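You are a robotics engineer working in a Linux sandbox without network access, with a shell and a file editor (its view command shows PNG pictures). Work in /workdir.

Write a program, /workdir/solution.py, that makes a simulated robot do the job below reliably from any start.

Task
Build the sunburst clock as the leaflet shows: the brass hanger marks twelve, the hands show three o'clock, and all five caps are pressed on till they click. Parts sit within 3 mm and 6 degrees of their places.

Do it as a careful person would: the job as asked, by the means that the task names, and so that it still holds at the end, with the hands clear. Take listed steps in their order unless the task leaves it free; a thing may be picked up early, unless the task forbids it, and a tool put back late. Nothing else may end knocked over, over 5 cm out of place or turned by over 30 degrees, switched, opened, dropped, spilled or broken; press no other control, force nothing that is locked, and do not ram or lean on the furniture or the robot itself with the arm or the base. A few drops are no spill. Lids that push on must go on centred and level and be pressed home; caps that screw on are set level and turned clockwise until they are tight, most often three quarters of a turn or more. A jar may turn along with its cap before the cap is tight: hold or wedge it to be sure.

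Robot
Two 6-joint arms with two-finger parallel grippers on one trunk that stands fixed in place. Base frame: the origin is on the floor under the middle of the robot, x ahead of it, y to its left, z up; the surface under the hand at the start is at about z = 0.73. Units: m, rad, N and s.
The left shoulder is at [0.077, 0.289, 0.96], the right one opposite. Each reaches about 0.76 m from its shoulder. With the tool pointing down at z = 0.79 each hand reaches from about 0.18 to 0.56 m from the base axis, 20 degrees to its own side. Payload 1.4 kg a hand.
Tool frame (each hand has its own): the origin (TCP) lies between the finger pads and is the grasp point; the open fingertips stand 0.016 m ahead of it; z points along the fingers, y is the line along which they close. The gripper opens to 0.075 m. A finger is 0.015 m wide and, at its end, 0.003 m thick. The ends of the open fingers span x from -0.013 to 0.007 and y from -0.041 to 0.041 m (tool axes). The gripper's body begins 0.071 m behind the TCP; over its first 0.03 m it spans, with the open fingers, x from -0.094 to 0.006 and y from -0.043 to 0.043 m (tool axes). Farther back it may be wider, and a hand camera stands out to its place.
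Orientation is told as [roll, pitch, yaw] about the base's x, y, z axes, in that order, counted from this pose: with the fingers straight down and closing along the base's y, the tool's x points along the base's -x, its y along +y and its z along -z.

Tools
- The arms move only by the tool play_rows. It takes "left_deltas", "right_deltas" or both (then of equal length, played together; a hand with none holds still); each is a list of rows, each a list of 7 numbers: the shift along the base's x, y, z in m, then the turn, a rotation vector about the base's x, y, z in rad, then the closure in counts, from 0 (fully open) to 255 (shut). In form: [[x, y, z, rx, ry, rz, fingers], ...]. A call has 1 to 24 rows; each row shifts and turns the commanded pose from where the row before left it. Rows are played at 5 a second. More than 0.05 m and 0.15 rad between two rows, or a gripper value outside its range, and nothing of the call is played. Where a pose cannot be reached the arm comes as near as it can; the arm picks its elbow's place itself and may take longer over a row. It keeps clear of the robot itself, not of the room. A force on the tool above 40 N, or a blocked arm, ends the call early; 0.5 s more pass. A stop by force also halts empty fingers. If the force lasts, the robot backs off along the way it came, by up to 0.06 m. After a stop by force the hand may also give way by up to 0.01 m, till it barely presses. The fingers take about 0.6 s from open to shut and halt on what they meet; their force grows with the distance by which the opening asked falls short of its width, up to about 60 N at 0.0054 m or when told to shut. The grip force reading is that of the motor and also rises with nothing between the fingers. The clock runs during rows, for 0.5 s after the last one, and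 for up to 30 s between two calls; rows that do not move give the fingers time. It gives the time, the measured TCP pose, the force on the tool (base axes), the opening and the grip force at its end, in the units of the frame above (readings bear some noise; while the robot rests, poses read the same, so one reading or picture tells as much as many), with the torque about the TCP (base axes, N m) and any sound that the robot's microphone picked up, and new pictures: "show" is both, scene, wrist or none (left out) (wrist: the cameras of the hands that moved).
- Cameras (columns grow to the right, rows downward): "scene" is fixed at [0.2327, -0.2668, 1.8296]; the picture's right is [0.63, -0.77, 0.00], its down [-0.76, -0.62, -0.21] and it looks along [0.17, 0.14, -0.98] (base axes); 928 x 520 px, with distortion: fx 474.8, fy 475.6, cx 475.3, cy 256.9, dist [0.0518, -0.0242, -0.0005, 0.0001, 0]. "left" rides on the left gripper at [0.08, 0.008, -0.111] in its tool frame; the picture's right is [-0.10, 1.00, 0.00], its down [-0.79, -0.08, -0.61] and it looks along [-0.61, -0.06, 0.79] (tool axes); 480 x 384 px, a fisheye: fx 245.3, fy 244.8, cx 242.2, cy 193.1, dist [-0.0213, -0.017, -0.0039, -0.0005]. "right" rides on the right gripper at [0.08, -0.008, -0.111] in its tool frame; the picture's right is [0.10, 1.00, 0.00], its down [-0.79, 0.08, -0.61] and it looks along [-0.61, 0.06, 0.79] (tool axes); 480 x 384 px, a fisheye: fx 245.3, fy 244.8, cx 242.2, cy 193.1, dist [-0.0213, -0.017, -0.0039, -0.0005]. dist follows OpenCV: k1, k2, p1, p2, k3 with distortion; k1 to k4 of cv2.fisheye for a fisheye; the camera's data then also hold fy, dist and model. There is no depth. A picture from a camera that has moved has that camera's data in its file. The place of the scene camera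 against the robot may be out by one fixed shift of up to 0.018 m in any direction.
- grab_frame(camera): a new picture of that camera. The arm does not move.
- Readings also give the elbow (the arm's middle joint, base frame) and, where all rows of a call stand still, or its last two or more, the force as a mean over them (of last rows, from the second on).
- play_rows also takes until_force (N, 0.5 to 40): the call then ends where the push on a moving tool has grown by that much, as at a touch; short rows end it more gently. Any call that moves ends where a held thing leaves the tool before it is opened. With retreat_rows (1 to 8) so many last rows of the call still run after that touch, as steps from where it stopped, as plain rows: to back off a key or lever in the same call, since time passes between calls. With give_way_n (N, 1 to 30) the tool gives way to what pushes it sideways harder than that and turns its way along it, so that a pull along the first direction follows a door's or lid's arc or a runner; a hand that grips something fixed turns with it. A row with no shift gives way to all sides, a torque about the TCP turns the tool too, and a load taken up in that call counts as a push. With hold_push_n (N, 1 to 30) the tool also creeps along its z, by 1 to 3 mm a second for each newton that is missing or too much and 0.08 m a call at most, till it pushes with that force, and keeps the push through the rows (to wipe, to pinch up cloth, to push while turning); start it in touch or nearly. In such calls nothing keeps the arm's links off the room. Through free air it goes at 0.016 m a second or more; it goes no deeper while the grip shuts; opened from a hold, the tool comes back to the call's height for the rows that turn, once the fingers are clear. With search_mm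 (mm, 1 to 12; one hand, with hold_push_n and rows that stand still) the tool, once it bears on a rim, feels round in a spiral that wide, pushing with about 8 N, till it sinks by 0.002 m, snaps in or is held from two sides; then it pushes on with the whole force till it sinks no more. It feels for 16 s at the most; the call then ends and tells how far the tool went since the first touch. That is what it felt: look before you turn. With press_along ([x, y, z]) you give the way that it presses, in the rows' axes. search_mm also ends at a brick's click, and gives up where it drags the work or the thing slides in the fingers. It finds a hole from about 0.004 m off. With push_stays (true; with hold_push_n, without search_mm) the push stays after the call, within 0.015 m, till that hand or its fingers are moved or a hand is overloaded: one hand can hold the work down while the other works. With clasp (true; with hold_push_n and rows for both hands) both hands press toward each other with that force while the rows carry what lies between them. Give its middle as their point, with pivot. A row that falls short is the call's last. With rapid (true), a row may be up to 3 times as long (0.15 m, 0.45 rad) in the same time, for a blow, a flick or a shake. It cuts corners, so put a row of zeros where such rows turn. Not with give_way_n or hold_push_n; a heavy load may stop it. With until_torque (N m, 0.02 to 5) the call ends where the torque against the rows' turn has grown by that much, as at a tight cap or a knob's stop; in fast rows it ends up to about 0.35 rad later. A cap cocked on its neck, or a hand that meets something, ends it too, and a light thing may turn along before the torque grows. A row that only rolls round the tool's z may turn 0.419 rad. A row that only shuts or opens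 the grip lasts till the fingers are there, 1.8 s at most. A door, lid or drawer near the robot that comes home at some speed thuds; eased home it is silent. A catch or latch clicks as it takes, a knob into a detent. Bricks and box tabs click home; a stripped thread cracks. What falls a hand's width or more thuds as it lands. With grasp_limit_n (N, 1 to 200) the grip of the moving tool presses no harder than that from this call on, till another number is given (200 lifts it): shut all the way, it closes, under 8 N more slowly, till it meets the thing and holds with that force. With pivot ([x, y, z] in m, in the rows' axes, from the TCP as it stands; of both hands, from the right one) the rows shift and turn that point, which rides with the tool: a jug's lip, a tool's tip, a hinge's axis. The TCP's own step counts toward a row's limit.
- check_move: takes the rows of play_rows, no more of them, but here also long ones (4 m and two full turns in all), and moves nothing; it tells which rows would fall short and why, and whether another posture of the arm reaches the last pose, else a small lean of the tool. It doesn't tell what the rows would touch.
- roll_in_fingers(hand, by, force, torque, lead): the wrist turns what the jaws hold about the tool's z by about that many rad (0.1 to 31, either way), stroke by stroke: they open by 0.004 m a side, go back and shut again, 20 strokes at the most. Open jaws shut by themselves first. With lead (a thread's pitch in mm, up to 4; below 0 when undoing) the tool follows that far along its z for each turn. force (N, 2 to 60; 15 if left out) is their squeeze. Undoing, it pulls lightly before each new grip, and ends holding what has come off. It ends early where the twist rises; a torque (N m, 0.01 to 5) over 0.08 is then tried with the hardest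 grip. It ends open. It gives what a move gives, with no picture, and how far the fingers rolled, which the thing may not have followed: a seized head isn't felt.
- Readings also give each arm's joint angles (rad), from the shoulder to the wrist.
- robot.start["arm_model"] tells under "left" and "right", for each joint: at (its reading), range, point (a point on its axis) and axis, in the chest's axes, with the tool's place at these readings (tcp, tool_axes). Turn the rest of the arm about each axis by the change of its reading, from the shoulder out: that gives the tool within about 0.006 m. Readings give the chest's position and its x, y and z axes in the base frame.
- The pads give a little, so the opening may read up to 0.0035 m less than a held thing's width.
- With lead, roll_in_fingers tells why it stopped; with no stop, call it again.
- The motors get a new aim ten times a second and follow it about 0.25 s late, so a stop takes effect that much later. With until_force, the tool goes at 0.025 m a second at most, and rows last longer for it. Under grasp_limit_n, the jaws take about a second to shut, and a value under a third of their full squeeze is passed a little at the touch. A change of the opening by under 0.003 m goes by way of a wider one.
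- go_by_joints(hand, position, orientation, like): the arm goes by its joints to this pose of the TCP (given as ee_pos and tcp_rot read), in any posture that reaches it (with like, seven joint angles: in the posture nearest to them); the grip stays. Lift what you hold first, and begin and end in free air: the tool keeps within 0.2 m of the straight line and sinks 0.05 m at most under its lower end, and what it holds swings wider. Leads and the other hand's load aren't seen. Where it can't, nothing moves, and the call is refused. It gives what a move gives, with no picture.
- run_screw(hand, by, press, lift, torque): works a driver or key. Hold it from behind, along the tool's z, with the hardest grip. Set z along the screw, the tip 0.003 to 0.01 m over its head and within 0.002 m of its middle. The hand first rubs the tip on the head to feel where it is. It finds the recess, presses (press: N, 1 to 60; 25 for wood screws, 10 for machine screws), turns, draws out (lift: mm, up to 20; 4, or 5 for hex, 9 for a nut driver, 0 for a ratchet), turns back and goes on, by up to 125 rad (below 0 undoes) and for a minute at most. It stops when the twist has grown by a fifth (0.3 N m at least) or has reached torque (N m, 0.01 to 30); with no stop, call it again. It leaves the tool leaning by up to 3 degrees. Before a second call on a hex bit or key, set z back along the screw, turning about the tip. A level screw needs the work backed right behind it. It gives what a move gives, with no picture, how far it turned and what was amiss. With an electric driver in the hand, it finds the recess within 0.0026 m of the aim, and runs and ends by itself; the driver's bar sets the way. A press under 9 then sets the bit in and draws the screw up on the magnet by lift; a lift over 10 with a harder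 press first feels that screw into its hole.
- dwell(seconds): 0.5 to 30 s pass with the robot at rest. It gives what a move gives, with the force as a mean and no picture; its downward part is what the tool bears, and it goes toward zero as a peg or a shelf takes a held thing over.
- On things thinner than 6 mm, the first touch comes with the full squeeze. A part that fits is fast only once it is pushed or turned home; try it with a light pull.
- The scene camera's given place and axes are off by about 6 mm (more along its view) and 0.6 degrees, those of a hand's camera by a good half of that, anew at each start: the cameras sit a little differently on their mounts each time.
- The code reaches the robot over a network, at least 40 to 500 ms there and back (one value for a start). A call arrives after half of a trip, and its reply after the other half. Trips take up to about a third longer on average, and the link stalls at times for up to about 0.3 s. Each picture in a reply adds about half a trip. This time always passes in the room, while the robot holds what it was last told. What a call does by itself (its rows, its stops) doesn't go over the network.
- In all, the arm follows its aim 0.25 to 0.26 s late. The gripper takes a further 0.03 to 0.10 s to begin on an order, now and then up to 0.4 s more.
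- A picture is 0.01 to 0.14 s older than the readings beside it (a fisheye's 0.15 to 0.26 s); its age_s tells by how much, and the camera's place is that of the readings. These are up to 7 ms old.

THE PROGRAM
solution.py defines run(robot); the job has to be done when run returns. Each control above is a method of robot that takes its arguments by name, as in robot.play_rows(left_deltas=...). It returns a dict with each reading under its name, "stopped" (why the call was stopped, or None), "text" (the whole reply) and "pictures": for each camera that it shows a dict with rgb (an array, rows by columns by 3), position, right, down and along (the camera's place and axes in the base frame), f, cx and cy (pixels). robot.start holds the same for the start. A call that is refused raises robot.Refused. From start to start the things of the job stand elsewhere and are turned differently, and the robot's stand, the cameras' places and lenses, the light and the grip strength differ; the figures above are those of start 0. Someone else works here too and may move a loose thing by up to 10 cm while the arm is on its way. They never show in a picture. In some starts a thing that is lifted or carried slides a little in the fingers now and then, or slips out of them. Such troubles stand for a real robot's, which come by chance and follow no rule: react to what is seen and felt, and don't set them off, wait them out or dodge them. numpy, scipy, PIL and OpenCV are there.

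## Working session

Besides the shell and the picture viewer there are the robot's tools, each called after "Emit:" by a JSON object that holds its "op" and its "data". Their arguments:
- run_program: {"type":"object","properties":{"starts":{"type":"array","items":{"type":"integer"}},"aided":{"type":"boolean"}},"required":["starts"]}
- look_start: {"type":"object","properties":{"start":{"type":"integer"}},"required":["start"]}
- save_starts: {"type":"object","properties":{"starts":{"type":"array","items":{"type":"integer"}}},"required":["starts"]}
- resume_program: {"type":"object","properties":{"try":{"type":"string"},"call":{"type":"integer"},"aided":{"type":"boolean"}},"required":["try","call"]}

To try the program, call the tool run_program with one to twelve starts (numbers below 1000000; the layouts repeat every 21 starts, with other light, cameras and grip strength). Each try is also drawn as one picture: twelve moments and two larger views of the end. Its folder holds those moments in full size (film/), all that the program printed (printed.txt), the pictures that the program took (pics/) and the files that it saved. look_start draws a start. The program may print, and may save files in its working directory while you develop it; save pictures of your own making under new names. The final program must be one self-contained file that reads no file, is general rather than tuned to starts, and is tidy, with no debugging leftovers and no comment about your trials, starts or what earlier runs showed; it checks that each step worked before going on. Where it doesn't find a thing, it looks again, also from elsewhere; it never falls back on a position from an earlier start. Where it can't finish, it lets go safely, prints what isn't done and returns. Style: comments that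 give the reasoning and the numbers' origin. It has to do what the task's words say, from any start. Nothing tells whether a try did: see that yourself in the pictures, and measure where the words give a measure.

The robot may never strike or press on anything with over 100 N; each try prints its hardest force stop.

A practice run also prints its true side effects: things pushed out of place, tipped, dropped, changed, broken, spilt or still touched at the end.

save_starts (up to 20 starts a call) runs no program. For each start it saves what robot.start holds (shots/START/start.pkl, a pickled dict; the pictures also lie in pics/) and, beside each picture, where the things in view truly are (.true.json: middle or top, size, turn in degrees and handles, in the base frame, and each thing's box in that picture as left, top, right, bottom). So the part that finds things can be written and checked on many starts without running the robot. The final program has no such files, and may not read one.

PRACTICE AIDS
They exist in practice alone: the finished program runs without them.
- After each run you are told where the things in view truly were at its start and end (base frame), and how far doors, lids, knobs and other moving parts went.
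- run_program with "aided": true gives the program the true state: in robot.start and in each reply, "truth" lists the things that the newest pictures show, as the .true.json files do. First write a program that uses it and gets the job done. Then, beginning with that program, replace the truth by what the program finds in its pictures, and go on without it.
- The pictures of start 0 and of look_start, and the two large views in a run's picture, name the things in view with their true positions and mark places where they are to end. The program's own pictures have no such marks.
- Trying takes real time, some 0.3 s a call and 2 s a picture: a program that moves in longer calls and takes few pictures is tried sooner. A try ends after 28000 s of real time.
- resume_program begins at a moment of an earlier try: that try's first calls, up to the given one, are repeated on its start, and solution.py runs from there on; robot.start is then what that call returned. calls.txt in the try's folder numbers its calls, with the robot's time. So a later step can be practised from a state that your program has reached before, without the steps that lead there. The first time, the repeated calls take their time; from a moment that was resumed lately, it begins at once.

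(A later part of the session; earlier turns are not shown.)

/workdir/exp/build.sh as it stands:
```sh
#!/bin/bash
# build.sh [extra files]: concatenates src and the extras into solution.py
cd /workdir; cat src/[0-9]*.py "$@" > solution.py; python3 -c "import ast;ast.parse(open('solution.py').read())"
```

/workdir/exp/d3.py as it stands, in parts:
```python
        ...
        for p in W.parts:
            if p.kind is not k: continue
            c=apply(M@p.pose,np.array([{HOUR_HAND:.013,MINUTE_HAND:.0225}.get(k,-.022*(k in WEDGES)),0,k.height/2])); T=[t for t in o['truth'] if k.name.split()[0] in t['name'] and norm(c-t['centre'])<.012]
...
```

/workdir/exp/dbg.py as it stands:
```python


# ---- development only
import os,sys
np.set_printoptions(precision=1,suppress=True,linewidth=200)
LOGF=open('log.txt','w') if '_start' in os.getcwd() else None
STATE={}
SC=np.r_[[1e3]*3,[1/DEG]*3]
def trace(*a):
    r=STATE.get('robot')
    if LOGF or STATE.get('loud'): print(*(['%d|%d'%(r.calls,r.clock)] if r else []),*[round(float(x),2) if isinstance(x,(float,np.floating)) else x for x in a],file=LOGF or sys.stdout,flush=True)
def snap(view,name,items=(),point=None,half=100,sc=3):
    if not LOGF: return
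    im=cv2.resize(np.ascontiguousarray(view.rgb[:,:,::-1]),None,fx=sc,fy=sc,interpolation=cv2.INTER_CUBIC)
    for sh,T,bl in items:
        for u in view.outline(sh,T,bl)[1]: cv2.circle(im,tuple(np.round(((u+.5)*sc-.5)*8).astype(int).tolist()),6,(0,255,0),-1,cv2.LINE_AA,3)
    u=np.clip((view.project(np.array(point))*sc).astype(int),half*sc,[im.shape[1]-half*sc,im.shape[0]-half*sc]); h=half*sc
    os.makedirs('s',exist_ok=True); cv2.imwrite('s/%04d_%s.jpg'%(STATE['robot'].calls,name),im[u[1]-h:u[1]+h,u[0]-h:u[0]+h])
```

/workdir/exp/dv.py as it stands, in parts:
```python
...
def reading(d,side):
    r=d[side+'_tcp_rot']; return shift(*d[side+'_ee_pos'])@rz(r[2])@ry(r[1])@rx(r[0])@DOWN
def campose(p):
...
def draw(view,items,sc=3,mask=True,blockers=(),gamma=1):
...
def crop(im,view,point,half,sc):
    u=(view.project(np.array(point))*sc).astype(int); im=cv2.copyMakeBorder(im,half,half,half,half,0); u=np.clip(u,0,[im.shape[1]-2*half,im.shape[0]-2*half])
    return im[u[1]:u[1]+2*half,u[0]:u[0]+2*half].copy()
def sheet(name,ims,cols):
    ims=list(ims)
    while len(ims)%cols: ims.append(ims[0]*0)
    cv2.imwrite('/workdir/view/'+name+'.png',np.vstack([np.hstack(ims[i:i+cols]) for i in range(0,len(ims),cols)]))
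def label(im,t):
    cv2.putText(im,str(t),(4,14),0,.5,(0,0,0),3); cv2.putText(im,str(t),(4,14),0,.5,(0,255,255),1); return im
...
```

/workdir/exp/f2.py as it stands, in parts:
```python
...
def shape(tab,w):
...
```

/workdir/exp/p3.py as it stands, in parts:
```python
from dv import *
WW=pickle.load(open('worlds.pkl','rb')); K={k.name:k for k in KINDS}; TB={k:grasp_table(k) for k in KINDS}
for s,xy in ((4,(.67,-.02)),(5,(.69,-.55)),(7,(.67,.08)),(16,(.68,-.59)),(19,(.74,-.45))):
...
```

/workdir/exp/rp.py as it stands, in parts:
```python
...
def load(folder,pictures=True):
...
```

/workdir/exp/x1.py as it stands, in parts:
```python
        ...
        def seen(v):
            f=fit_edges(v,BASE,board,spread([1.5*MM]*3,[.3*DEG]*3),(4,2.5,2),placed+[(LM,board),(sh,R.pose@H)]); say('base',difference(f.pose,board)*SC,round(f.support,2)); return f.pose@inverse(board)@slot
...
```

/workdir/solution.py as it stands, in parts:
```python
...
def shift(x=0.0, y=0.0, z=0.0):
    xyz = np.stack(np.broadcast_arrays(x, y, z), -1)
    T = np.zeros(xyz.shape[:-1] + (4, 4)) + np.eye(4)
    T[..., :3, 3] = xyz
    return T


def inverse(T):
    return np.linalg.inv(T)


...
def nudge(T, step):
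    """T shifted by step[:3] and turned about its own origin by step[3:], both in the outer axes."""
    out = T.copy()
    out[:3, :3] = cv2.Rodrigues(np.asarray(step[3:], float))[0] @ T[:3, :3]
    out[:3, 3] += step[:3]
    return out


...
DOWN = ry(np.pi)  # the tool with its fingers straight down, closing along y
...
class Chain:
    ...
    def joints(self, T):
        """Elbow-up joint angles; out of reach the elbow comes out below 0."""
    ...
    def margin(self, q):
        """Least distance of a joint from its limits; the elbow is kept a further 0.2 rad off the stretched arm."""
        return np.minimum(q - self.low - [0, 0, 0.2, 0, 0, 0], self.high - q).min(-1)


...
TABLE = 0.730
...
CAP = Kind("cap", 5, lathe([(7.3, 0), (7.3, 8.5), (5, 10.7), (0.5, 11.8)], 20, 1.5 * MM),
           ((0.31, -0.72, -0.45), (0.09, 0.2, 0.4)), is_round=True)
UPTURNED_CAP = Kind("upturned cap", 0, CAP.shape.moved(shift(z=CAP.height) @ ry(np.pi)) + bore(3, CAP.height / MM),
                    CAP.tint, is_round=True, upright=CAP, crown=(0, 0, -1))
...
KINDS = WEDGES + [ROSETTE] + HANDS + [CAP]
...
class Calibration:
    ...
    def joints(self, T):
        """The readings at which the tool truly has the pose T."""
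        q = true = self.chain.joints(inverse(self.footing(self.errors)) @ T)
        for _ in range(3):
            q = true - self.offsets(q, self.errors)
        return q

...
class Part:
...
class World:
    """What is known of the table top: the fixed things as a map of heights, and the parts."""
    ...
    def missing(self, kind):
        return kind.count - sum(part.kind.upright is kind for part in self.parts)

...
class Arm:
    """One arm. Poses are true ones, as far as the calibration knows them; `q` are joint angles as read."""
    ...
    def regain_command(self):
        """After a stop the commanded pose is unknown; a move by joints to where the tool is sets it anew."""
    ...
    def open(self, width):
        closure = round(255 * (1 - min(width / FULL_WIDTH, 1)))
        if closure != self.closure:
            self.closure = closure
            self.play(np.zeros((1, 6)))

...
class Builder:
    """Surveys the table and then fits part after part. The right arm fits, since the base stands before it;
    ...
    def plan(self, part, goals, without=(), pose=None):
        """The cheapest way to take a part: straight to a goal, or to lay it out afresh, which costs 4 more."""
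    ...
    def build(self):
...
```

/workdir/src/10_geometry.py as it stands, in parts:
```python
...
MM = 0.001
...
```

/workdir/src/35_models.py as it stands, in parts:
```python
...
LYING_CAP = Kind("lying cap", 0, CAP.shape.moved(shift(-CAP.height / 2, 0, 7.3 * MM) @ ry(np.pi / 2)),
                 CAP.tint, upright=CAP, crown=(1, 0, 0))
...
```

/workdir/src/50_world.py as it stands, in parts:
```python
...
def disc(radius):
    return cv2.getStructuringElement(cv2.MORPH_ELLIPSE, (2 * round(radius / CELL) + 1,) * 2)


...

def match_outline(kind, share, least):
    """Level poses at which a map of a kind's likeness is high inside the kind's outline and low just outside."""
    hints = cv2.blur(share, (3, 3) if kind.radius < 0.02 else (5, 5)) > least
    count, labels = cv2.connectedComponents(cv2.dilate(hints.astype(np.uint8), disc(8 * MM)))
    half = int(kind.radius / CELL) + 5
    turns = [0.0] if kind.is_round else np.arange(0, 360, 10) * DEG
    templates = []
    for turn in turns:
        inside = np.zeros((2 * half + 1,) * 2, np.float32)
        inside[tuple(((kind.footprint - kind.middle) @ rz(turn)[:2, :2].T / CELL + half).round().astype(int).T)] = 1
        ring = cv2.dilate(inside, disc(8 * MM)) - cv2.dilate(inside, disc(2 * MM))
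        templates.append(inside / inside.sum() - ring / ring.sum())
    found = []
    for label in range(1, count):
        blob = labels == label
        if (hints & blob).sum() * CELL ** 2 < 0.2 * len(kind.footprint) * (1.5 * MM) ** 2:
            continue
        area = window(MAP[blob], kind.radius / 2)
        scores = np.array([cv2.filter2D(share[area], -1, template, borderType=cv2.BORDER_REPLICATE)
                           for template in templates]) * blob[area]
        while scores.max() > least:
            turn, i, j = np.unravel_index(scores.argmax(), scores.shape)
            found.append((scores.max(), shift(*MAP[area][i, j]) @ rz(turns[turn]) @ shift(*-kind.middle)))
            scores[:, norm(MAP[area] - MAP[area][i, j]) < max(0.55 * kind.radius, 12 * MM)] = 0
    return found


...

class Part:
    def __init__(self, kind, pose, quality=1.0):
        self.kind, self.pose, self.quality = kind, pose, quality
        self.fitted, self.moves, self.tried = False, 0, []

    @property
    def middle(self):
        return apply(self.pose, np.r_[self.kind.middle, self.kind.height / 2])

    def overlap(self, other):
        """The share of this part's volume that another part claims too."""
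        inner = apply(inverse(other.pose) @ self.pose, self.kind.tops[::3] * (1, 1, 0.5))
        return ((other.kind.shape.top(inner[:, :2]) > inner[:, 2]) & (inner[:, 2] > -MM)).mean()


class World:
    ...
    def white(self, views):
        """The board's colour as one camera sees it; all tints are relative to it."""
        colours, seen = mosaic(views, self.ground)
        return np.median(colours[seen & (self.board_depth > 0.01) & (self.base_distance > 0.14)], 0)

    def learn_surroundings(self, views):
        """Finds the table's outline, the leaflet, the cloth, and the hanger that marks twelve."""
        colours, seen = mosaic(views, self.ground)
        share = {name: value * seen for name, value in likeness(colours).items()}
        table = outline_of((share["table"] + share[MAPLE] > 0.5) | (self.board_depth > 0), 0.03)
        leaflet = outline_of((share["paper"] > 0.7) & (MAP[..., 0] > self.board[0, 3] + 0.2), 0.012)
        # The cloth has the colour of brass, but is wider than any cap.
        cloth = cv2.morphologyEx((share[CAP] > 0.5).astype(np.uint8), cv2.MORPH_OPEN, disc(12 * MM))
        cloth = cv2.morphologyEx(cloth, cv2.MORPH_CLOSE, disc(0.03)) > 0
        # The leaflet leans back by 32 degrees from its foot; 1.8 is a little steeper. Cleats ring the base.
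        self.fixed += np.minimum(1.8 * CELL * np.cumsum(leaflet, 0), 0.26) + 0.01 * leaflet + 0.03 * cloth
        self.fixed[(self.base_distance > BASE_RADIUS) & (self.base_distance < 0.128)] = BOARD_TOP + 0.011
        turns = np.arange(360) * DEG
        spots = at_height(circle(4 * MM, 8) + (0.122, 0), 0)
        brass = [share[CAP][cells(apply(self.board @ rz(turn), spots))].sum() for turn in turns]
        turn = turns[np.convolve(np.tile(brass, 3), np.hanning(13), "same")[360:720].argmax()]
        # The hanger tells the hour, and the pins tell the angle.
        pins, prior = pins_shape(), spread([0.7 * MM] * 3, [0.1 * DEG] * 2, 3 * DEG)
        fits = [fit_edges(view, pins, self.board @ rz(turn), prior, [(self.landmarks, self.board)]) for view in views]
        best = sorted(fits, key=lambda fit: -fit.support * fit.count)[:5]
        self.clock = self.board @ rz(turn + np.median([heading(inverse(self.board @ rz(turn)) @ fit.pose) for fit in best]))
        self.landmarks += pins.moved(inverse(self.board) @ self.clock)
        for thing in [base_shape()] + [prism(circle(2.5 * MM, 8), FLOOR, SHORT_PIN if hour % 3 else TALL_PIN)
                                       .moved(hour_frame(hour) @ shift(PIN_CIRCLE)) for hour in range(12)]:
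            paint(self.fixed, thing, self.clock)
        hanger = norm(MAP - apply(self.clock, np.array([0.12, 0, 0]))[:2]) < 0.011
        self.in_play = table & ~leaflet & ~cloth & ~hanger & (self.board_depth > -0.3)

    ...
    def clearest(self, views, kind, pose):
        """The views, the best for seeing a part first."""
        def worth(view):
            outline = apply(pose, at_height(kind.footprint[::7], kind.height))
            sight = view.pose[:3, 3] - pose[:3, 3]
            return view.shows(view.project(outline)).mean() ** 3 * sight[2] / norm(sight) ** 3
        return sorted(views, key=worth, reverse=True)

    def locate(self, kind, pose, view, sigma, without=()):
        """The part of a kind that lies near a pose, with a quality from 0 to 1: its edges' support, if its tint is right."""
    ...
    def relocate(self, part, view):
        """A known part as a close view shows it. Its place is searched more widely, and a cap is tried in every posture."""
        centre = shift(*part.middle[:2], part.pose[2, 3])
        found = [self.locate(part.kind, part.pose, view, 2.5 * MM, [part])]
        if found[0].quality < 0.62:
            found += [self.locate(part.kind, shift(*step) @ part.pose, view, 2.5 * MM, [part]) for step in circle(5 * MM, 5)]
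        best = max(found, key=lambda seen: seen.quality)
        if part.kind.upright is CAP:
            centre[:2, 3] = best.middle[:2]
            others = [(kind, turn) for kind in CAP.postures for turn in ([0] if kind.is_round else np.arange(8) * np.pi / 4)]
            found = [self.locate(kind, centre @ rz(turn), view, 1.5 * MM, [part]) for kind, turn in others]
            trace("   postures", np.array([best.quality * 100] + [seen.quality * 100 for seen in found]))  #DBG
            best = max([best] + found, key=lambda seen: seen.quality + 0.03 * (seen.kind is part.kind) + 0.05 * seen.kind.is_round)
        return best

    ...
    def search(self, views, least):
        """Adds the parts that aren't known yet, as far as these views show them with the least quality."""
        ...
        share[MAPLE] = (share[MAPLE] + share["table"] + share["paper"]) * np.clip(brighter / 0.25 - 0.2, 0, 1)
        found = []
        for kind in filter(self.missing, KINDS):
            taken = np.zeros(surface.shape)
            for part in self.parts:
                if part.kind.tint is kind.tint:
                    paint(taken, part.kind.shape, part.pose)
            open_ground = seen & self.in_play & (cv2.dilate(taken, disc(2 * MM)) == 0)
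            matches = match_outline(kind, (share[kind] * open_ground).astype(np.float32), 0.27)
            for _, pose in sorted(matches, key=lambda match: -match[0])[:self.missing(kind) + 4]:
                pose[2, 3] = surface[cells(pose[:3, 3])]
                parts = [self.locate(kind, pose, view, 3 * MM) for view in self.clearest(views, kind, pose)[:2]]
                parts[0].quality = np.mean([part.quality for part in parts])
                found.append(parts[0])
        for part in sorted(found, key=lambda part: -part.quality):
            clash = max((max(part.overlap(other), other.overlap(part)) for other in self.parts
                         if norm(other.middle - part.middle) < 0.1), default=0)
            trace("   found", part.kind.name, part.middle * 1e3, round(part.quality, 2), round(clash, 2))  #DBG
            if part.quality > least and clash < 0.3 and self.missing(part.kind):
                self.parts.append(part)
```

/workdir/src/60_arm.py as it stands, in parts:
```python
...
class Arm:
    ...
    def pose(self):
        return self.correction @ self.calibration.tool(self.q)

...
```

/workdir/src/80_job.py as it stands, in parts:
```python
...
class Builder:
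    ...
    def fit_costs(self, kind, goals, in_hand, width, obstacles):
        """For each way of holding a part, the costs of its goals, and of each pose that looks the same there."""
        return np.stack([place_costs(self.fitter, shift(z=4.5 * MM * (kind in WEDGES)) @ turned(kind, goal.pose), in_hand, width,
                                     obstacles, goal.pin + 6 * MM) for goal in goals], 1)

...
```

```bash
cd /workdir/exp; cat > mock.py <<'E'
from dv import *
import solution as S
WW=pickle.load(open('worlds.pkl','rb')); K={k.name:k for k in KINDS}
class Rb:
    def __init__(s,start): s.start=start; s.calls=0; s.clock=0; s.cmd={a:reading(start,a) for a in('left','right')}; s.w={'left':.075,'right':.075}; s.B=None
    def reply(s):
        r=dict(s.start,stopped=None,text='click'); s.calls+=1
        for a,T in s.cmd.items():
            r[a+'_ee_pos']=T[:3,3]; r[a+'_tcp_rot']=Rotation.from_matrix((T@inverse(DOWN))[:3,:3]).as_euler('xyz'); r[a+'_width']=s.w[a]
        return r
    def go_by_joints(s,**k): return s.reply()
    def play_rows(s,**k):
        for a in s.cmd:
            for row in k.get(a+'_deltas',[]):
                s.cmd[a]=nudge(s.cmd[a],np.array(row[:6])); s.clock+=.2; s.w[a]=.075*(1-row[6]/255) if row[6]<255 else s.hold
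                arm=[x for x in s.B.arms if x.side==a][0]
                if arm.chain.margin(arm.chain.joints(s.cmd[a]))<-.15: print('  !! command out of range',arm.chain.joints(s.cmd[a]))
        s.clock+=.9; return s.reply()
Arm.STICTION=Arm.BACKLASH=np.zeros(6); Arm.STIFFNESS=Arm.STIFFNESS*1e6
class M(Builder):
    def survey(s):
        board,clock,fixed,inp,parts,cals=WW[s.n]; W=s.world=World(board); W.clock,W.fixed,W.in_play=clock,fixed.copy(),inp; W.parts=[Part(K[n],T.copy()) for n,T in parts if T[0,3]<.75 or n!='cap']
        caps=[p for p in W.parts if p.kind is CAP]; caps[0].kind=UPTURNED_CAP
        while W.missing(CAP): W.parts.append(Part(CAP,shift(.3,.2,TABLE)))
        for a in s.arms: a.calibration=cals[a.side]; a.regain_command()
        s.active=s.arms[1]
    def look(s,arm): s.robot.clock+=2
    def confirm(s,arm,part): s.robot.clock+=2; return True
    def pick(s,plan): s.robot.hold=plan.width; return Builder.pick(s,plan)
    def press(s,*a): s.robot.hold=0; return Builder.press(s,*a)
    def check_seat(s,part,goal): part.fitted=True; s.robot.clock+=2; return True
def tr(*a):
    if a[0] in ('DRAG','TROUBLE') or (a[0] in('PICK','LAY','FIT') and LOUD): print(*[round(float(x),2) if isinstance(x,(float,np.floating)) else x for x in a])
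    if a[0] in('PICK','LAY','FIT','DRAG'): SEQ.append(a[0][0]+('' if a[0]!='PICK' else a[3][0]+'%.0f'%a[5]))
S.trace=tr; LOUD='-v' in sys.argv; np.set_printoptions(precision=0)
for n in [int(a) for a in sys.argv[1:] if a!='-v']:
    SEQ=[]; t=time.process_time(); r=Rb(rp.load(f'/workdir/runs/007_start{n}')[0][2]); B=M(r); B.n=n; B.robot=r; r.B=B; B.build(); print(n,'calls',r.calls,'clock %d cpu %d'%(r.clock,time.process_time()-t),''.join(SEQ).replace('P',' '))
E
OMP_NUM_THREADS=1 python3 mock.py 4 -v 2>&1 | tail -70
```

```text
PICK padauk wedge [326.  74. 745.] right cost 0.61 direct fine lean 7.0 turn 0.0 w 43.0 57.0
Traceback (most recent call last):
  File "/workdir/exp/mock.py", line 37, in <module>
    SEQ=[]; t=time.process_time(); r=Rb(rp.load(f'/workdir/runs/007_start{n}')[0][2]); B=M(r); B.n=n; B.robot=r; r.B=B; B.build(); print(n,'calls',r.calls,'clock %d cpu %d'%(r.clock,time.process_time()-t),''.join(SEQ).replace('P',' '))
                                                                                                                        ~~~~~~~^^
  File "/workdir/solution.py", line 1692, in build
    self.advance(kind, goals)
    ~~~~~~~~~~~~^^^^^^^^^^^^^
  File "/workdir/solution.py", line 1416, in advance
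    if not (plan.direct and self.fit(goals)):
                            ~~~~~~~~^^^^^^^
  File "/workdir/solution.py", line 1596, in fit
    costs += 0.15 * norm(difference(np.array([load.tool_for(turned(load.kind, goal.pose)) for goal in goals]), arm.pose)[..., 3:])
                         ~~~~~~~~~~^^^^^^^^^^^^^^^^^^^^^^^^^^^^^^^^^^^^^^^^^^^^^^^^^^^^^^^^^^^^^^^^^^^^^^^^^^^^^^^^^^^^^
  File "/workdir/solution.py", line 64, in difference
    turn = Rotation.from_matrix(A[..., :3, :3] @ np.swapaxes(B[..., :3, :3], -1, -2)).as_rotvec()
           ~~~~~~~~~~~~~~~~~~~~^^^^^^^^^^^^^^^^^^^^^^^^^^^^^^^^^^^^^^^^^^^^^^^^^^^^^^
  File "scipy/spatial/transform/_rotation.pyx", line 1128, in scipy.spatial.transform._rotation.Rotation.from_matrix
ValueError: Expected `matrix` to have shape (3, 3) or (N, 3, 3), got (4, 1, 3, 3)
```

```bash
cd /workdir; python3 - <<'E'
p='/workdir/src/10_geometry.py'; s=open(p).read()
s=s.replace('''    turn = Rotation.from_matrix(A[..., :3, :3] @ np.swapaxes(B[..., :3, :3], -1, -2)).as_rotvec()
''','''    turn = A[..., :3, :3] @ np.swapaxes(B[..., :3, :3], -1, -2)
    turn = Rotation.from_matrix(turn.reshape(-1, 3, 3)).as_rotvec().reshape(turn.shape[:-1])
''')
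open(p,'w').write(s)
E
exp/build.sh exp/dbg.py exp/rec.py; cd exp; OMP_NUM_THREADS=1 python3 mock.py 4 -v 2>&1 | tail -75 | cut -c1-130
```

```text
PICK maple wedge [456. 112. 746.] left cost 10.42  fine lean 0.0 turn 0.0 w 43.0 57.0
LAY maple wedge [440. 128. 739.] cost 10.55 onward 10.0 spare 58.7
PICK maple wedge [440. 128. 746.] left cost 13.11  fine lean 0.0 turn 0.0 w 43.0 57.0
LAY maple wedge [440. 128. 739.] cost 10.54 onward 10.0 spare 58.7
PICK maple wedge [424.  16. 746.] left cost 13.12  fine lean 0.0 turn 0.0 w 43.0 57.0
LAY maple wedge [440.  16. 739.] cost 10.58 onward 10.0 spare 55.14
PICK maple wedge [ 392. -416.  746.] right cost 13.39  fine lean 0.0 turn 0.0 w 43.0 57.0
LAY maple wedge [ 392. -432.  739.] cost 10.66 onward 10.0 spare 42.02
PICK maple wedge [ 472. -496.  746.] right cost 13.13  fine lean 0.0 turn 0.0 w 43.0 57.0
LAY maple wedge [ 472. -496.  739.] cost 10.65 onward 10.0 spare 46.56
PICK maple wedge [ 392. -432.  746.] right cost 16.09  fine lean 0.0 turn 0.0 w 43.0 57.0
LAY maple wedge [ 392. -432.  739.] cost 10.66 onward 10.0 spare 42.02
PICK maple wedge [ 472. -496.  746.] right cost 16.13  fine lean 0.0 turn 0.0 w 43.0 57.0
LAY maple wedge [ 472. -496.  739.] cost 10.65 onward 10.0 spare 46.56
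PICK maple wedge [440.  16. 746.] right cost 16.29  fine lean 7.0 turn 0.0 w 43.0 57.0
LAY maple wedge [424.  16. 739.] cost 10.65 onward 10.0 spare 51.57
PICK maple wedge [440. 128. 746.] left cost 16.41  fine lean 0.0 turn 0.0 w 43.0 57.0
LAY maple wedge [440. 128. 739.] cost 10.54 onward 10.0 spare 58.7
PICK maple wedge [440. 128. 746.] left cost 19.11  fine lean 0.0 turn 0.0 w 43.0 57.0
LAY maple wedge [440. 128. 739.] cost 10.54 onward 10.0 spare 58.7
PICK maple wedge [424.  16. 746.] left cost 19.12  fine lean 0.0 turn 0.0 w 43.0 57.0
LAY maple wedge [440.  16. 739.] cost 10.58 onward 10.0 spare 55.14
PICK maple wedge [ 392. -432.  746.] right cost 19.39  fine lean 0.0 turn 0.0 w 43.0 57.0
LAY maple wedge [ 392. -432.  739.] cost 10.66 onward 10.0 spare 42.02
PICK maple wedge [ 472. -496.  746.] right cost 19.13  fine lean 0.0 turn 0.0 w 43.0 57.0
LAY maple wedge [ 472. -496.  739.] cost 10.65 onward 10.0 spare 46.56
PICK maple wedge [ 392. -432.  746.] right cost 22.09  fine lean 0.0 turn 0.0 w 43.0 57.0
LAY maple wedge [ 392. -432.  739.] cost 10.66 onward 10.0 spare 42.02
PICK maple wedge [ 472. -496.  746.] right cost 22.13  fine lean 0.0 turn 0.0 w 43.0 57.0
LAY maple wedge [ 472. -496.  739.] cost 10.65 onward 10.0 spare 46.56
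PICK maple wedge [440.  16. 746.] right cost 22.29  fine lean 7.0 turn 0.0 w 43.0 57.0
LAY maple wedge [424.  16. 739.] cost 10.65 onward 10.0 spare 51.57
PICK maple wedge [440. 128. 746.] left cost 22.41  fine lean 0.0 turn 0.0 w 43.0 57.0
LAY maple wedge [440. 128. 739.] cost 10.54 onward 10.0 spare 58.7
PICK maple wedge [440. 128. 746.] left cost 25.11  fine lean 0.0 turn 0.0 w 43.0 57.0
LAY maple wedge [440. 128. 739.] cost 10.54 onward 10.0 spare 58.7
PICK maple wedge [424.  16. 746.] left cost 25.12  fine lean 0.0 turn 0.0 w 43.0 57.0
LAY maple wedge [440.  16. 739.] cost 10.58 onward 10.0 spare 55.14
PICK maple wedge [ 392. -432.  746.] right cost 25.39  fine lean 0.0 turn 0.0 w 43.0 57.0
LAY maple wedge [ 392. -432.  739.] cost 10.66 onward 10.0 spare 42.02
PICK maple wedge [ 472. -496.  746.] right cost 25.13  fine lean 0.0 turn 0.0 w 43.0 57.0
LAY maple wedge [ 472. -496.  739.] cost 10.65 onward 10.0 spare 46.56
PICK maple wedge [ 392. -432.  746.] right cost 28.09  fine lean 0.0 turn 0.0 w 43.0 57.0
LAY maple wedge [ 392. -432.  739.] cost 10.66 onward 10.0 spare 42.02
PICK maple wedge [ 472. -496.  746.] right cost 28.13  fine lean 0.0 turn 0.0 w 43.0 57.0
LAY maple wedge [ 472. -496.  739.] cost 10.65 onward 10.0 spare 46.56
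PICK maple wedge [440.  16. 746.] right cost 28.29  fine lean 7.0 turn 0.0 w 43.0 57.0
LAY maple wedge [424.  16. 739.] cost 10.65 onward 10.0 spare 51.57
PICK maple wedge [440. 128. 746.] left cost 28.41  fine lean 0.0 turn 0.0 w 43.0 57.0
LAY maple wedge [440. 128. 739.] cost 10.54 onward 10.0 spare 58.7
PICK maple wedge [440. 128. 746.] left cost 31.11  fine lean 0.0 turn 0.0 w 43.0 57.0
LAY maple wedge [440. 128. 739.] cost 10.54 onward 10.0 spare 58.7
PICK maple wedge [424.  16. 746.] left cost 31.12  fine lean 0.0 turn 0.0 w 43.0 57.0
LAY maple wedge [440.  16. 739.] cost 10.58 onward 10.0 spare 55.14
PICK maple wedge [ 392. -432.  746.] right cost 31.39  fine lean 0.0 turn 0.0 w 43.0 57.0
LAY maple wedge [ 392. -432.  739.] cost 10.66 onward 10.0 spare 42.02
PICK maple wedge [ 472. -496.  746.] right cost 31.13  fine lean 0.0 turn 0.0 w 43.0 57.0
LAY maple wedge [ 472. -496.  739.] cost 10.65 onward 10.0 spare 46.56
Not done: maple wedge at 1
Not done: maple wedge at 4
Not done: maple wedge at 7
Not done: maple wedge at 10
Not done: walnut wedge at 2
Not done: walnut wedge at 5
Not done: walnut wedge at 8
Not done: walnut wedge at 11
Not done: cap at 12
Not done: cap at 3
Not done: cap at 6
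Not done: cap at 9
Not done: rosette on the arbor
Not done: hour hand on the arbor
Not done: minute hand on the arbor
Not done: cap on the arbor
4 calls 503 clock 1302 cpu 19  r1F r0F l6L r1F r7L r0F r4L r4L r4L l4L l7L l7L r7L r7L r10L r10L r10L l10L l13L l13L r13L r13L r16
```

```bash
cd /workdir; sed -i 's/shift(z=4.5 \* MM \* (kind in WEDGES))/shift(z=7 * MM * (kind in WEDGES))/' src/80_job.py; exp/build.sh exp/dbg.py exp/rec.py; cd exp; OMP_NUM_THREADS=1 python3 mock.py 2 4 5 7 10 12 16 18 19 2>&1 | grep -v "Not done" | cut -c1-260 | uniq | tail -40
```

```text
the cap is out of reach
TROUBLE the cap is out of reach
Traceback (most recent call last):
  File "/workdir/solution.py", line 1693, in build
    self.advance(kind, goals)
    ~~~~~~~~~~~~^^^^^^^^^^^^^
  File "/workdir/solution.py", line 1415, in advance
    return self.set_free(max(self.loose(kind), key=lambda part: part.quality - 0.3 * part.moves), goals)
           ~~~~~~~~~~~~~^^^^^^^^^^^^^^^^^^^^^^^^^^^^^^^^^^^^^^^^^^^^^^^^^^^^^^^^^^^^^^^^^^^^^^^^^^^^^^^^
  File "/workdir/solution.py", line 1428, in set_free
    self.drag(part, goals)
    ~~~~~~~~~^^^^^^^^^^^^^
  File "/workdir/solution.py", line 1561, in drag
    raise Trouble(f"the {part.kind.name} is out of reach")
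solution.Trouble: the cap is out of reach

During handling of the above exception, another exception occurred:

Traceback (most recent call last):
  File "/workdir/exp/mock.py", line 37, in <module>
    SEQ=[]; t=time.process_time(); r=Rb(rp.load(f'/workdir/runs/007_start{n}')[0][2]); B=M(r); B.n=n; B.robot=r; r.B=B; B.build(); print(n,'calls',r.calls,'clock %d cpu %d'%(r.clock,time.process_time()-t),''.join(SEQ).replace('P',' '))
                                                                                                                        ~~~~~~~^^
  File "/workdir/solution.py", line 1697, in build
    self.recover()
    ~~~~~~~~~~~~^^
  File "/workdir/solution.py", line 1683, in recover
    self.world.search([self.look(arm)], 0.55)
    ~~~~~~~~~~~~~~~~~^^^^^^^^^^^^^^^^^^^^^^^^
  File "/workdir/solution.py", line 889, in search
    colours, seen = mosaic(views, surface + 0.01)
                    ~~~~~~^^^^^^^^^^^^^^^^^^^^^^^
  File "/workdir/solution.py", line 699, in mosaic
    area = window(view.pose[None, :3, 3], 0.42)
                  ^^^^^^^^^
AttributeError: 'NoneType' object has no attribute 'pose'
```

```bash
cd /workdir; python3 - <<'E'
p='/workdir/src/50_world.py'; s=open(p).read()
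s=s.replace("parts = [self.locate(kind, pose, view, 3 * MM) for view in self.clearest(views, kind, pose)[:2]]","""parts = [self.relocate(Part(kind, pose), view) for view in self.clearest(views, kind, pose)[:2]]""")
s=s.replace("            trace(\"   postures\", np.array(","            trace(\"   postures\", best.middle * 1e3, np.array(")
open(p,'w').write(s)
E
exp/build.sh exp/dbg.py exp/rec.py; cd exp; cat > d8.py <<'E'
from dv import *
OUT=pickle.load(open('c1.pkl','rb')); ims=[]
for s in OUT:
    o=OUT[s]; W=World(o['board']); VV=[]; t=time.process_time()
    for side in('right','left'):
        V=o[side][1]; VV+=V
        for v in V: v.white=1
        w=W.white(V)
        for v in V: v.white=w
    W.learn_surroundings(VV); W.search(VV,.35); C=[p for p in W.parts if p.kind.upright is CAP]; print(s,len(C),len(W.parts),round(time.process_time()-t))
    for p in C:
        v=W.clearest(VV,p.kind,p.pose)[0]; q=[W.locate(k,p.pose,v,1.5*MM,[p]).quality*100 for k in (CAP,UPTURNED_CAP)]
        ims.append(label(crop(draw(v,[],6,False,gamma=.8),v,p.middle,65,6),'%d %s %d/%d'%(s,p.kind.name[0],*q)))
    ims+=[ims[0]*0]*(5-len(C))
sheet('m',ims,10)
E
OMP_NUM_THREADS=1 python3 d8.py
```

```text
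2 5 20 10
4 5 20 11
5 4 19 11
7 5 20 11
10 3 18 10
12 5 20 10
16 4 19 10
18 4 19 11
19 5 20 11
```

View /workdir/view/m.png

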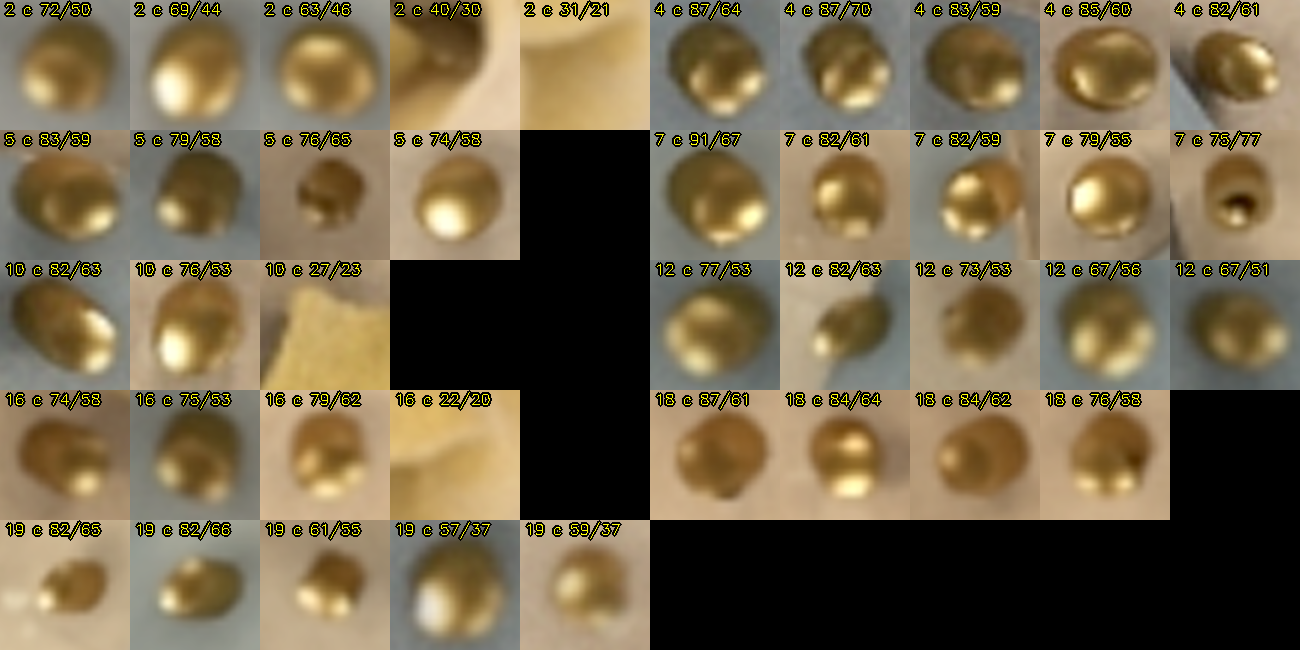

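```bash
cd /workdir; python3 - <<'E'
p='/workdir/src/50_world.py'; s=open(p).read()
s=s.replace('''        cloth = cv2.morphologyEx((share[CAP] > 0.5).astype(np.uint8), cv2.MORPH_OPEN, disc(12 * MM))
        cloth = cv2.morphologyEx(cloth, cv2.MORPH_CLOSE, disc(0.03)) > 0
''','''        yellow = cv2.morphologyEx((share[CAP] > 0.4).astype(np.uint8), cv2.MORPH_CLOSE, disc(2 * MM))
        cloth = cv2.morphologyEx(cv2.morphologyEx(yellow, cv2.MORPH_OPEN, disc(10 * MM)), cv2.MORPH_CLOSE, disc(0.04)) > 0
''')
s=s.replace('''        found = []
        for kind in filter(self.missing, KINDS):''','''        # Highlights and reflections eat into a cap's brass.
        share[CAP] = np.maximum(share[CAP], 0.7 * cv2.dilate(share[CAP], disc(2 * MM)))
        found = []
        for kind in filter(self.missing, KINDS):''')
s=s.replace('''matches = match_outline(kind, (share[kind] * open_ground).astype(np.float32), 0.27)
''','''matches = match_outline(kind, share[kind].astype(np.float32), open_ground)
''')
s=s.replace('def match_outline(kind, share, least):','def match_outline(kind, share, allowed, least=0.27):')
s=s.replace("hints = cv2.blur(share, (3, 3) if kind.radius < 0.02 else (5, 5)) > least","hints = (cv2.blur(share, (3, 3) if kind.radius < 0.02 else (5, 5)) > least) & allowed")
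s=s.replace("for template in templates]) * blob[area]","for template in templates]) * (blob & allowed)[area]")
s=s.replace("max(0.55 * kind.radius, 12 * MM)","max(0.55 * kind.radius, 11 * MM)")
s=s.replace("key=lambda seen: seen.quality + 0.03 * (seen.kind is part.kind) + 0.05 * seen.kind.is_round)","key=lambda seen: seen.quality + 0.02 * (seen.kind is part.kind) + POSTURE_BONUS[seen.kind])")
s=s.replace('''class Part:''','''# The upturned cap's model has faint inner edges, so it scores lower where it is right; a lying one is rare.
POSTURE_BONUS = {CAP: 0.05, UPTURNED_CAP: 0.11, LYING_CAP: 0.0}


class Part:''')
s=s.replace("        if part.kind.upright is CAP:\n            centre","        if part.kind.upright is CAP and best.quality > 0.4:\n            centre")
s=s.replace("        if found[0].quality < 0.62:","        if 0.15 < found[0].quality < 0.62:")
s=s.replace('''                pose[2, 3] = surface''','''                trace("   match", kind.name, pose[:2, 3] * 1e3, _)  #DBG
                pose[2, 3] = surface''')
open(p,'w').write(s)
E
exp/build.sh exp/dbg.py exp/rec.py; cd exp; cat >> d8.py <<'E'
E
sed -i 's/^OUT=/import solution as S; S.trace=lambda *a: print(" %d"%(a[3]*100),end="") if a[0]=="   match" and a[1]=="cap" else None\nOUT=/' d8.py; OMP_NUM_THREADS=1 python3 d8.py
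```

```text
 80 80 74 70 56 49 48 46 452 5 20 9
 89 89 86 86 81 60 52 47 474 5 20 10
 85 85 81 79 79 51 49 45 455 5 20 10
 90 86 84 76 72 51 51 47 457 5 20 10
 82 81 78 71 71 54 46 45 4210 4 19 8
 85 82 81 76 73 49 47 47 4312 5 20 9
 88 85 85 72 60 49 49 45 4416 5 20 8
 85 85 85 83 71 48 42 40 4018 4 19 9
 85 83 82 74 71 50 46 46 4619 5 20 9
```

```bash
cd /workdir/exp; sed -i 's/^import solution as S.*/import solution as S; S.trace=lambda *a: print(" ",a[1][:4],a[2].round(),*a[3:],end=";") if a[0]=="   found" and "cap" in a[1] else None/; s/^for s in OUT:/for s in (2,10,16,18):/; s/sheet(.m.,ims,10)/sheet("m",ims,10)/' d8.py; OMP_NUM_THREADS=1 python3 d8.py
```

```text
  cap [499.  48. 745.] 0.8 0.0;  cap [427. 133. 745.] 0.74 0.0;  cap [483. 163. 744.] 0.73 0.0;  uptu [626. 104. 744.] 0.61 0;  cap [441.  61. 744.] 0.5 0.0;  cap [ 587. -184.  756.] 0.4 0.0;  cap [644. 418. 735.] 0.4 0;  cap [589. 332. 736.] 0.31 0;  cap [688. 249. 736.] 0.3 0.0;2 5 20 9
  lyin [408.  72. 745.] 0.8 0.0;  cap [337.  70. 745.] 0.77 0.0;  cap [477. 153. 736.] 0.77 0.0;  lyin [659. -88. 737.] 0.7 0;  uptu [ 654. -364.  736.] 0.65 0;  cap [ 593. -287.  756.] 0.4 0;  cap [ 598. -278.  750.] 0.38 0.22;  cap [629. 328. 736.] 0.19 0;  cap [ 466. -281.  813.] 0.03 0;10 4 19 9
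  cap [432. 164. 744.] 0.76 0.0;  cap [652. 221. 736.] 0.74 0;  cap [542. 294. 736.] 0.7 0;  cap [508.  85. 745.] 0.66 0.0;  lyin [656.   7. 737.] 0.55 0.0;  cap [ 592. -193.  754.] 0.55 0;  cap [590. 330. 736.] 0.24 0.0;  cap [635. 413. 735.] 0.15 0;  cap [689. 247. 736.] 0.11 0.0;16 5 20 9
  cap [ 622. -247.  735.] 0.86 0;  cap [235. -78. 736.] 0.82 0;  cap [ 652. -301.  736.] 0.81 0.0;  cap [ 613. -179.  736.] 0.79 0.0;  lyin [ 237. -120.  737.] 0.73 0.0;  cap [639. 151. 735.] 0.26 0;  cap [ 796. -730.  736.] 0.16 0;  cap [551. 310. 736.] 0.14 0;  cap [ 802. -694.  737.] 0.1 0;18 4 19 8
```

```bash
cd /workdir; python3 - <<'E'
p='/workdir/src/50_world.py'; s=open(p).read()
s=s.replace("clash < 0.3 and self.missing(part.kind)","clash < 0.3 and self.missing(part.kind.upright)")
s=s.replace("POSTURE_BONUS = {CAP: 0.05, UPTURNED_CAP: 0.11, LYING_CAP: 0.0}","POSTURE_BONUS = {CAP: 0.13, UPTURNED_CAP: 0.19, LYING_CAP: 0.0}")
s=s.replace("seen.quality + 0.02 * (seen.kind is part.kind) + POSTURE_BONUS[seen.kind])","seen.quality + max(POSTURE_BONUS[seen.kind], 0.2 * (seen.kind is part.kind is LYING_CAP)))")
s=s.replace("np.array([0.12, 0, 0]))[:2]) < 0.011","np.array([0.123, 0, 0]))[:2]) < 0.016")
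open(p,'w').write(s)
E
exp/build.sh exp/dbg.py exp/rec.py; cd exp; sed -i 's/if p.kind is not k: continue/if p.kind.upright is not k: continue/; s/txt+=. %s%d.%(.. if T or k is CAP else .?.,p.quality\*100)/txt+=" %s%d"%(p.kind.name[0] if k is CAP else "" if T else "?",p.quality*100)/; s/^            if T:$/            if T and k is not CAP:/' d3.py; OMP_NUM_THREADS=1 python3 d3.py;  sed -i 's/K={k.name:k for k in KINDS}/K={k.name:k for k in KINDS+CAP.postures}/' mock.py; OMP_NUM_THREADS=1 python3 mock.py 2 4 5 7 10 12 16 18 19 2>&1 | grep -v "Not done" | cut -c1-260 | uniq | tail -40
```

```text
2 t9 |pa 88 83 82 81 |ma 87 84 79 72 |wa 87 86 86 75(3,0,1) |ro 67 |ho 67 |mi 67 |ca c79 c74 c73 u61 c49
4 t9 |pa 88 86 85 83 |ma 92 82 81(3,-0,2) 80(3,-1,5) |wa 90 90 88 81(1,-0,-4) |ro 66 |ho 67 |mi 71 |ca c86 c85 c82 c79 c78
5 t9 |pa 91 89 86 82 |ma 92 87 79 73 |wa 88 84 78 75(1,0,4) |ro 72 |ho 64 |mi 70 |ca c84 c75 c74 c73 u73
7 t9 |pa 90 85 85 82 |ma 85 81 78 ?45 |wa 89 84 82 76 |ro 68 |ho 66 |mi 70 |ca c89 c81 c79 c77 u68
10 t8 |pa 88 83 81 81 |ma 86 80 80(3,0,1) 80 |wa 86 85 84 84 |ro 65 |ho 64(7,-2,3) |mi 44 |ca l80 c77 c76 l69 u65
12 t9 |pa 87 84 83 72 |ma 89 86 79(3,-0,5) 71 |wa 83 76(4,1,17) 70 57(2,-4,-3) |ro 68 |ho 62(5,-1,1) |mi 65(6,-1,2) |ca c80 c80 c78 c71 c70
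16 t8 |pa 86 85 85 70 |ma 82 82 77 70 |wa 89 88 85 82 |ro 68 |ho 65 |mi 67 |ca c76 c74 c67 c66 u46
18 t8 |pa 87 82 73 71 |ma 95 92 84 79(3,1,2) |wa 90 85 84 66 |ro 59 |ho 74 |mi 68 |ca c85 c82 c81 c79 c67
19 t8 |pa 90 86 75(3,-1,3) 72 |ma 87 77(1,0,5) 75 71 |wa 79 79 76 69 |ro 76 |ho 64 |mi 66(5,-1,1) |ca c82 c77 c66 c65 c63
2 calls 381 clock 1077 cpu 7  r1F r0F r0F l8L r1F r0F r0F l4L r1F r8L r0F r0F r1F r1F r5L r0F r0F r0F r4L l4L l4L r1F r4L r0F r1F r0F r1F r8L r4L r0F
DRAG walnut wedge [666. -23. 736.] [-19.  46.   0.] 0.0 1.29
DRAG rosette [ 649. -143.  734.] [ -0. -65.   0.] 0.0 0.69
4 calls 418 clock 1191 cpu 9  r1F r0F l6L r1F r7L r0F r0F r0F r0F l4L r1F r0F r0F l4L r1FD l9L r1F l4L l4L r1F r4L r0F l4L r1F l5L r1FD r1F r0F r2F l5L r1F
DRAG maple wedge [ 687. -550.  737.] [-25.  60.   0.] 0.0 1.38
5 calls 398 clock 1146 cpu 7  r1F r0F r0F r5L r1F r0F r0F l7L r1FD r10L r0F r0F r0F l4L r1F l4L r1F r0F r2F l4L l4L r1F l5L l4L r1F r0F r0F r2F r8L r0F
7 calls 358 clock 1013 cpu 7  r1F r0F l4L r1F r8L r0F r0F r0F r0F r1F r0F r0F r0F l4L r1F r0F r0F r1F l4L l4L l4L r1F r6L r0F r0F r2F r4L r0F
DRAG lying cap [659. -88. 737.] [ -0. -65.   0.] 0.0 0.87
10 calls 443 clock 1246 cpu 8  r0F r0F r0F l10L r1F r0F r0F r1F l5L r1F r0F r0F r0F l4L r1F r4L r4L r4L r0F l4L r1F r8L r4L r0F r8L r4L r0F r1F r1F r6L r0FD r12L r11L r4L r0F
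12 calls 373 clock 1066 cpu 7  r0F r0F l4L r1F r8L r0F r0F r1F r1F l10L r1F r0F r0F r0F r8L r0F r0F r1F r1F r4L l4L r1F r6L r0F r0F r2F r8L r4L r0F
DRAG maple wedge [ 681. -591.  737.] [-23.  55.   0.] 0.0 1.43
16 calls 453 clock 1278 cpu 9  r1F r0F r1F l4L r1F l4L r1F r6L r0F l9L r1FD r7L r0F r0F r0F r0F l6L r1F r1F r4L l4L r1F l5L r1F r8L r4L r0F r0F r0F r2F r11L r4L r11L r4L r0F
18 calls 327 clock 921 cpu 6  r0F r0F r1F l6L r1F r0F r0F r0F r6L r0F r0F r0F r0F r5L r0F r0F r0F r1F r1F r1F r0F r1F r4L r4L r0F
DRAG rosette [ 739. -446.  733.] [-60.  25.   0.] 0.0 1.62
19 calls 392 clock 1117 cpu 7  r1F r0F r1F r4L r0F r0F r0F r1F l5L r1F r0F r1F l4L r1F r10L r0F r0F r1F l4L r1F r6L r0FD r6L r0F r0F r2F l10L l4L l4L r1F
```

Emit:
{"op": "run_program", "data": {"starts": [3], "aided": true}}

```text
start 3: the program ran to its end; ended at 861 s after 450 calls; force stops 0; side effects: none; picture: runs/013_start3/film.png
truly, at the start (base frame, m): padauk clock wedge middle [0.289, -0.23, 0.742], turned 25.0 degrees; maple clock wedge middle [0.277, -0.373, 0.737], turned 87.0 degrees; walnut clock wedge middle [0.305, -0.015, 0.743], turned -21.0 degrees; padauk clock wedge middle [0.501, -0.416, 0.746], turned -87.0 degrees; maple clock wedge middle [0.544, 0.092, 0.746], turned -63.0 degrees; walnut clock wedge middle [0.394, -0.65, 0.737], turned -153.0 degrees; padauk clock wedge middle [0.286, 0.096, 0.737], turned 96.0 degrees; maple clock wedge middle [0.483, -0.536, 0.746], turned 180.0 degrees; walnut clock wedge middle [0.451, 0.089, 0.746], turned -73.0 degrees; padauk clock wedge middle [0.381, -0.397, 0.746], turned -116.0 degrees; maple clock wedge middle [0.433, 0.227, 0.741], turned -180.0 degrees; walnut clock wedge middle [0.53, -0.615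, 0.737], turned -16.0 degrees; clock rosette middle [0.655, -0.302, 0.735], turned -68.0 degrees; short hour hand middle [0.565, -0.418, 0.75], turned -90.0 degrees; long minute hand middle [0.597, -0.518, 0.75], turned -90.0 degrees; brass clock cap middle [0.407, -0.039, 0.745], turned 124.0 degrees
truly, at the end (base frame, m): padauk clock wedge middle [0.463, -0.132, 0.768], turned 89.0 degrees; maple clock wedge middle [0.277, -0.373, 0.737], turned 87.0 degrees; walnut clock wedge middle [0.305, -0.015, 0.743], turned -21.0 degrees; padauk clock wedge middle [0.64, -0.621, 0.745], turned 59.0 degrees; maple clock wedge middle [0.544, 0.092, 0.746], turned -63.0 degrees; walnut clock wedge middle [0.394, -0.65, 0.737], turned -153.0 degrees; padauk clock wedge middle [0.277, 0.161, 0.737], turned 101.0 degrees; maple clock wedge middle [0.473, -0.562, 0.746], turned 150.0 degrees; walnut clock wedge middle [0.451, 0.088, 0.746], turned -73.0 degrees; padauk clock wedge middle [0.463, -0.249, 0.768], turned -90.0 degrees; maple clock wedge middle [0.434, 0.227, 0.741], turned -179.0 degrees; walnut clock wedge middle [0.51, -0.682, 0.737], turned -15.0 degrees; clock rosette middle [0.655, -0.302, 0.735], turned -68.0 degrees; short hour hand middle [0.565, -0.418, 0.75], turned -90.0 degrees; long minute hand middle [0.597, -0.518, 0.75], turned -90.0 degrees; brass clock cap middle [0.407, -0.039, 0.745], turned 124.0 degrees

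the right arm stopped: stopped in row 1 (right hand): the held thing left the tool; the commanded pose is now the measured one
the fingers missed the padauk wedge
there is no room to put down the padauk wedge
the padauk wedge was left behind
the right arm stopped: stopped in row 1 (right hand): the held thing left the tool; the commanded pose is now the measured one
the fingers missed the padauk wedge
the fingers missed the padauk wedge
the fingers missed the padauk wedge
the fingers missed the padauk wedge
the right arm stopped: stopped in row 11 (right hand): the arm was blocked (hand on something outside); the commanded pose is now the measured one
the right arm stopped: stopped in row 5 (right hand): the arm was blocked (hand on something outside); the commanded pose is now the measured one
the right arm stopped: stopped in row 5 (right hand): the arm was blocked (hand on something outside); the commanded pose is now the measured one
the right arm stopped: stopped in row 5 (right hand): the arm was blocked (hand on something outside); the commanded pose is now the measured one
the right arm stopped: stopped in row 11 (right hand): the arm was blocked (hand on something outside); the commanded pose is now the measured one
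the right arm stopped: stopped in row 5 (right hand): the arm was blocked (hand on something outside); the commanded pose is now the measured one
the right arm stopped: stopped in row 5 (right hand): the arm was blocked (hand on something outside); the commanded pose is now the measured one
the right arm stopped: stopped in row 11 (right hand): the arm was blocked (hand on something outside); the commanded pose is now the measured one
the right arm stopped: stopped in row 5 (right hand): the arm was blocked (hand on something outside); the commanded pose is now the measured one
the right arm stopped: stopped in row 11 (right hand): the arm was blocked (hand on something outside); the commanded pose is now the measured one
the padauk wedge was left behind
Not done: padauk wedge at 12
Not done: padauk wedge at 6
Not done: maple wedge at 1
Not done: maple wedge at 4
Not done: maple wedge at 7
Not done: maple wedge at 10
Not done: walnut wedge at 2
Not done: walnut wedge at 5
Not done: walnut wedge at 8
Not done: walnut wedge at 11
Not done: cap at 12
Not done: cap at 3
Not done: cap at 6
Not done: cap at 9
Not done: rosette on the arbor
Not done: hour hand on the arbor
Not done: minute hand on the arbor
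Not done: cap on the arbor
cpu 38
```

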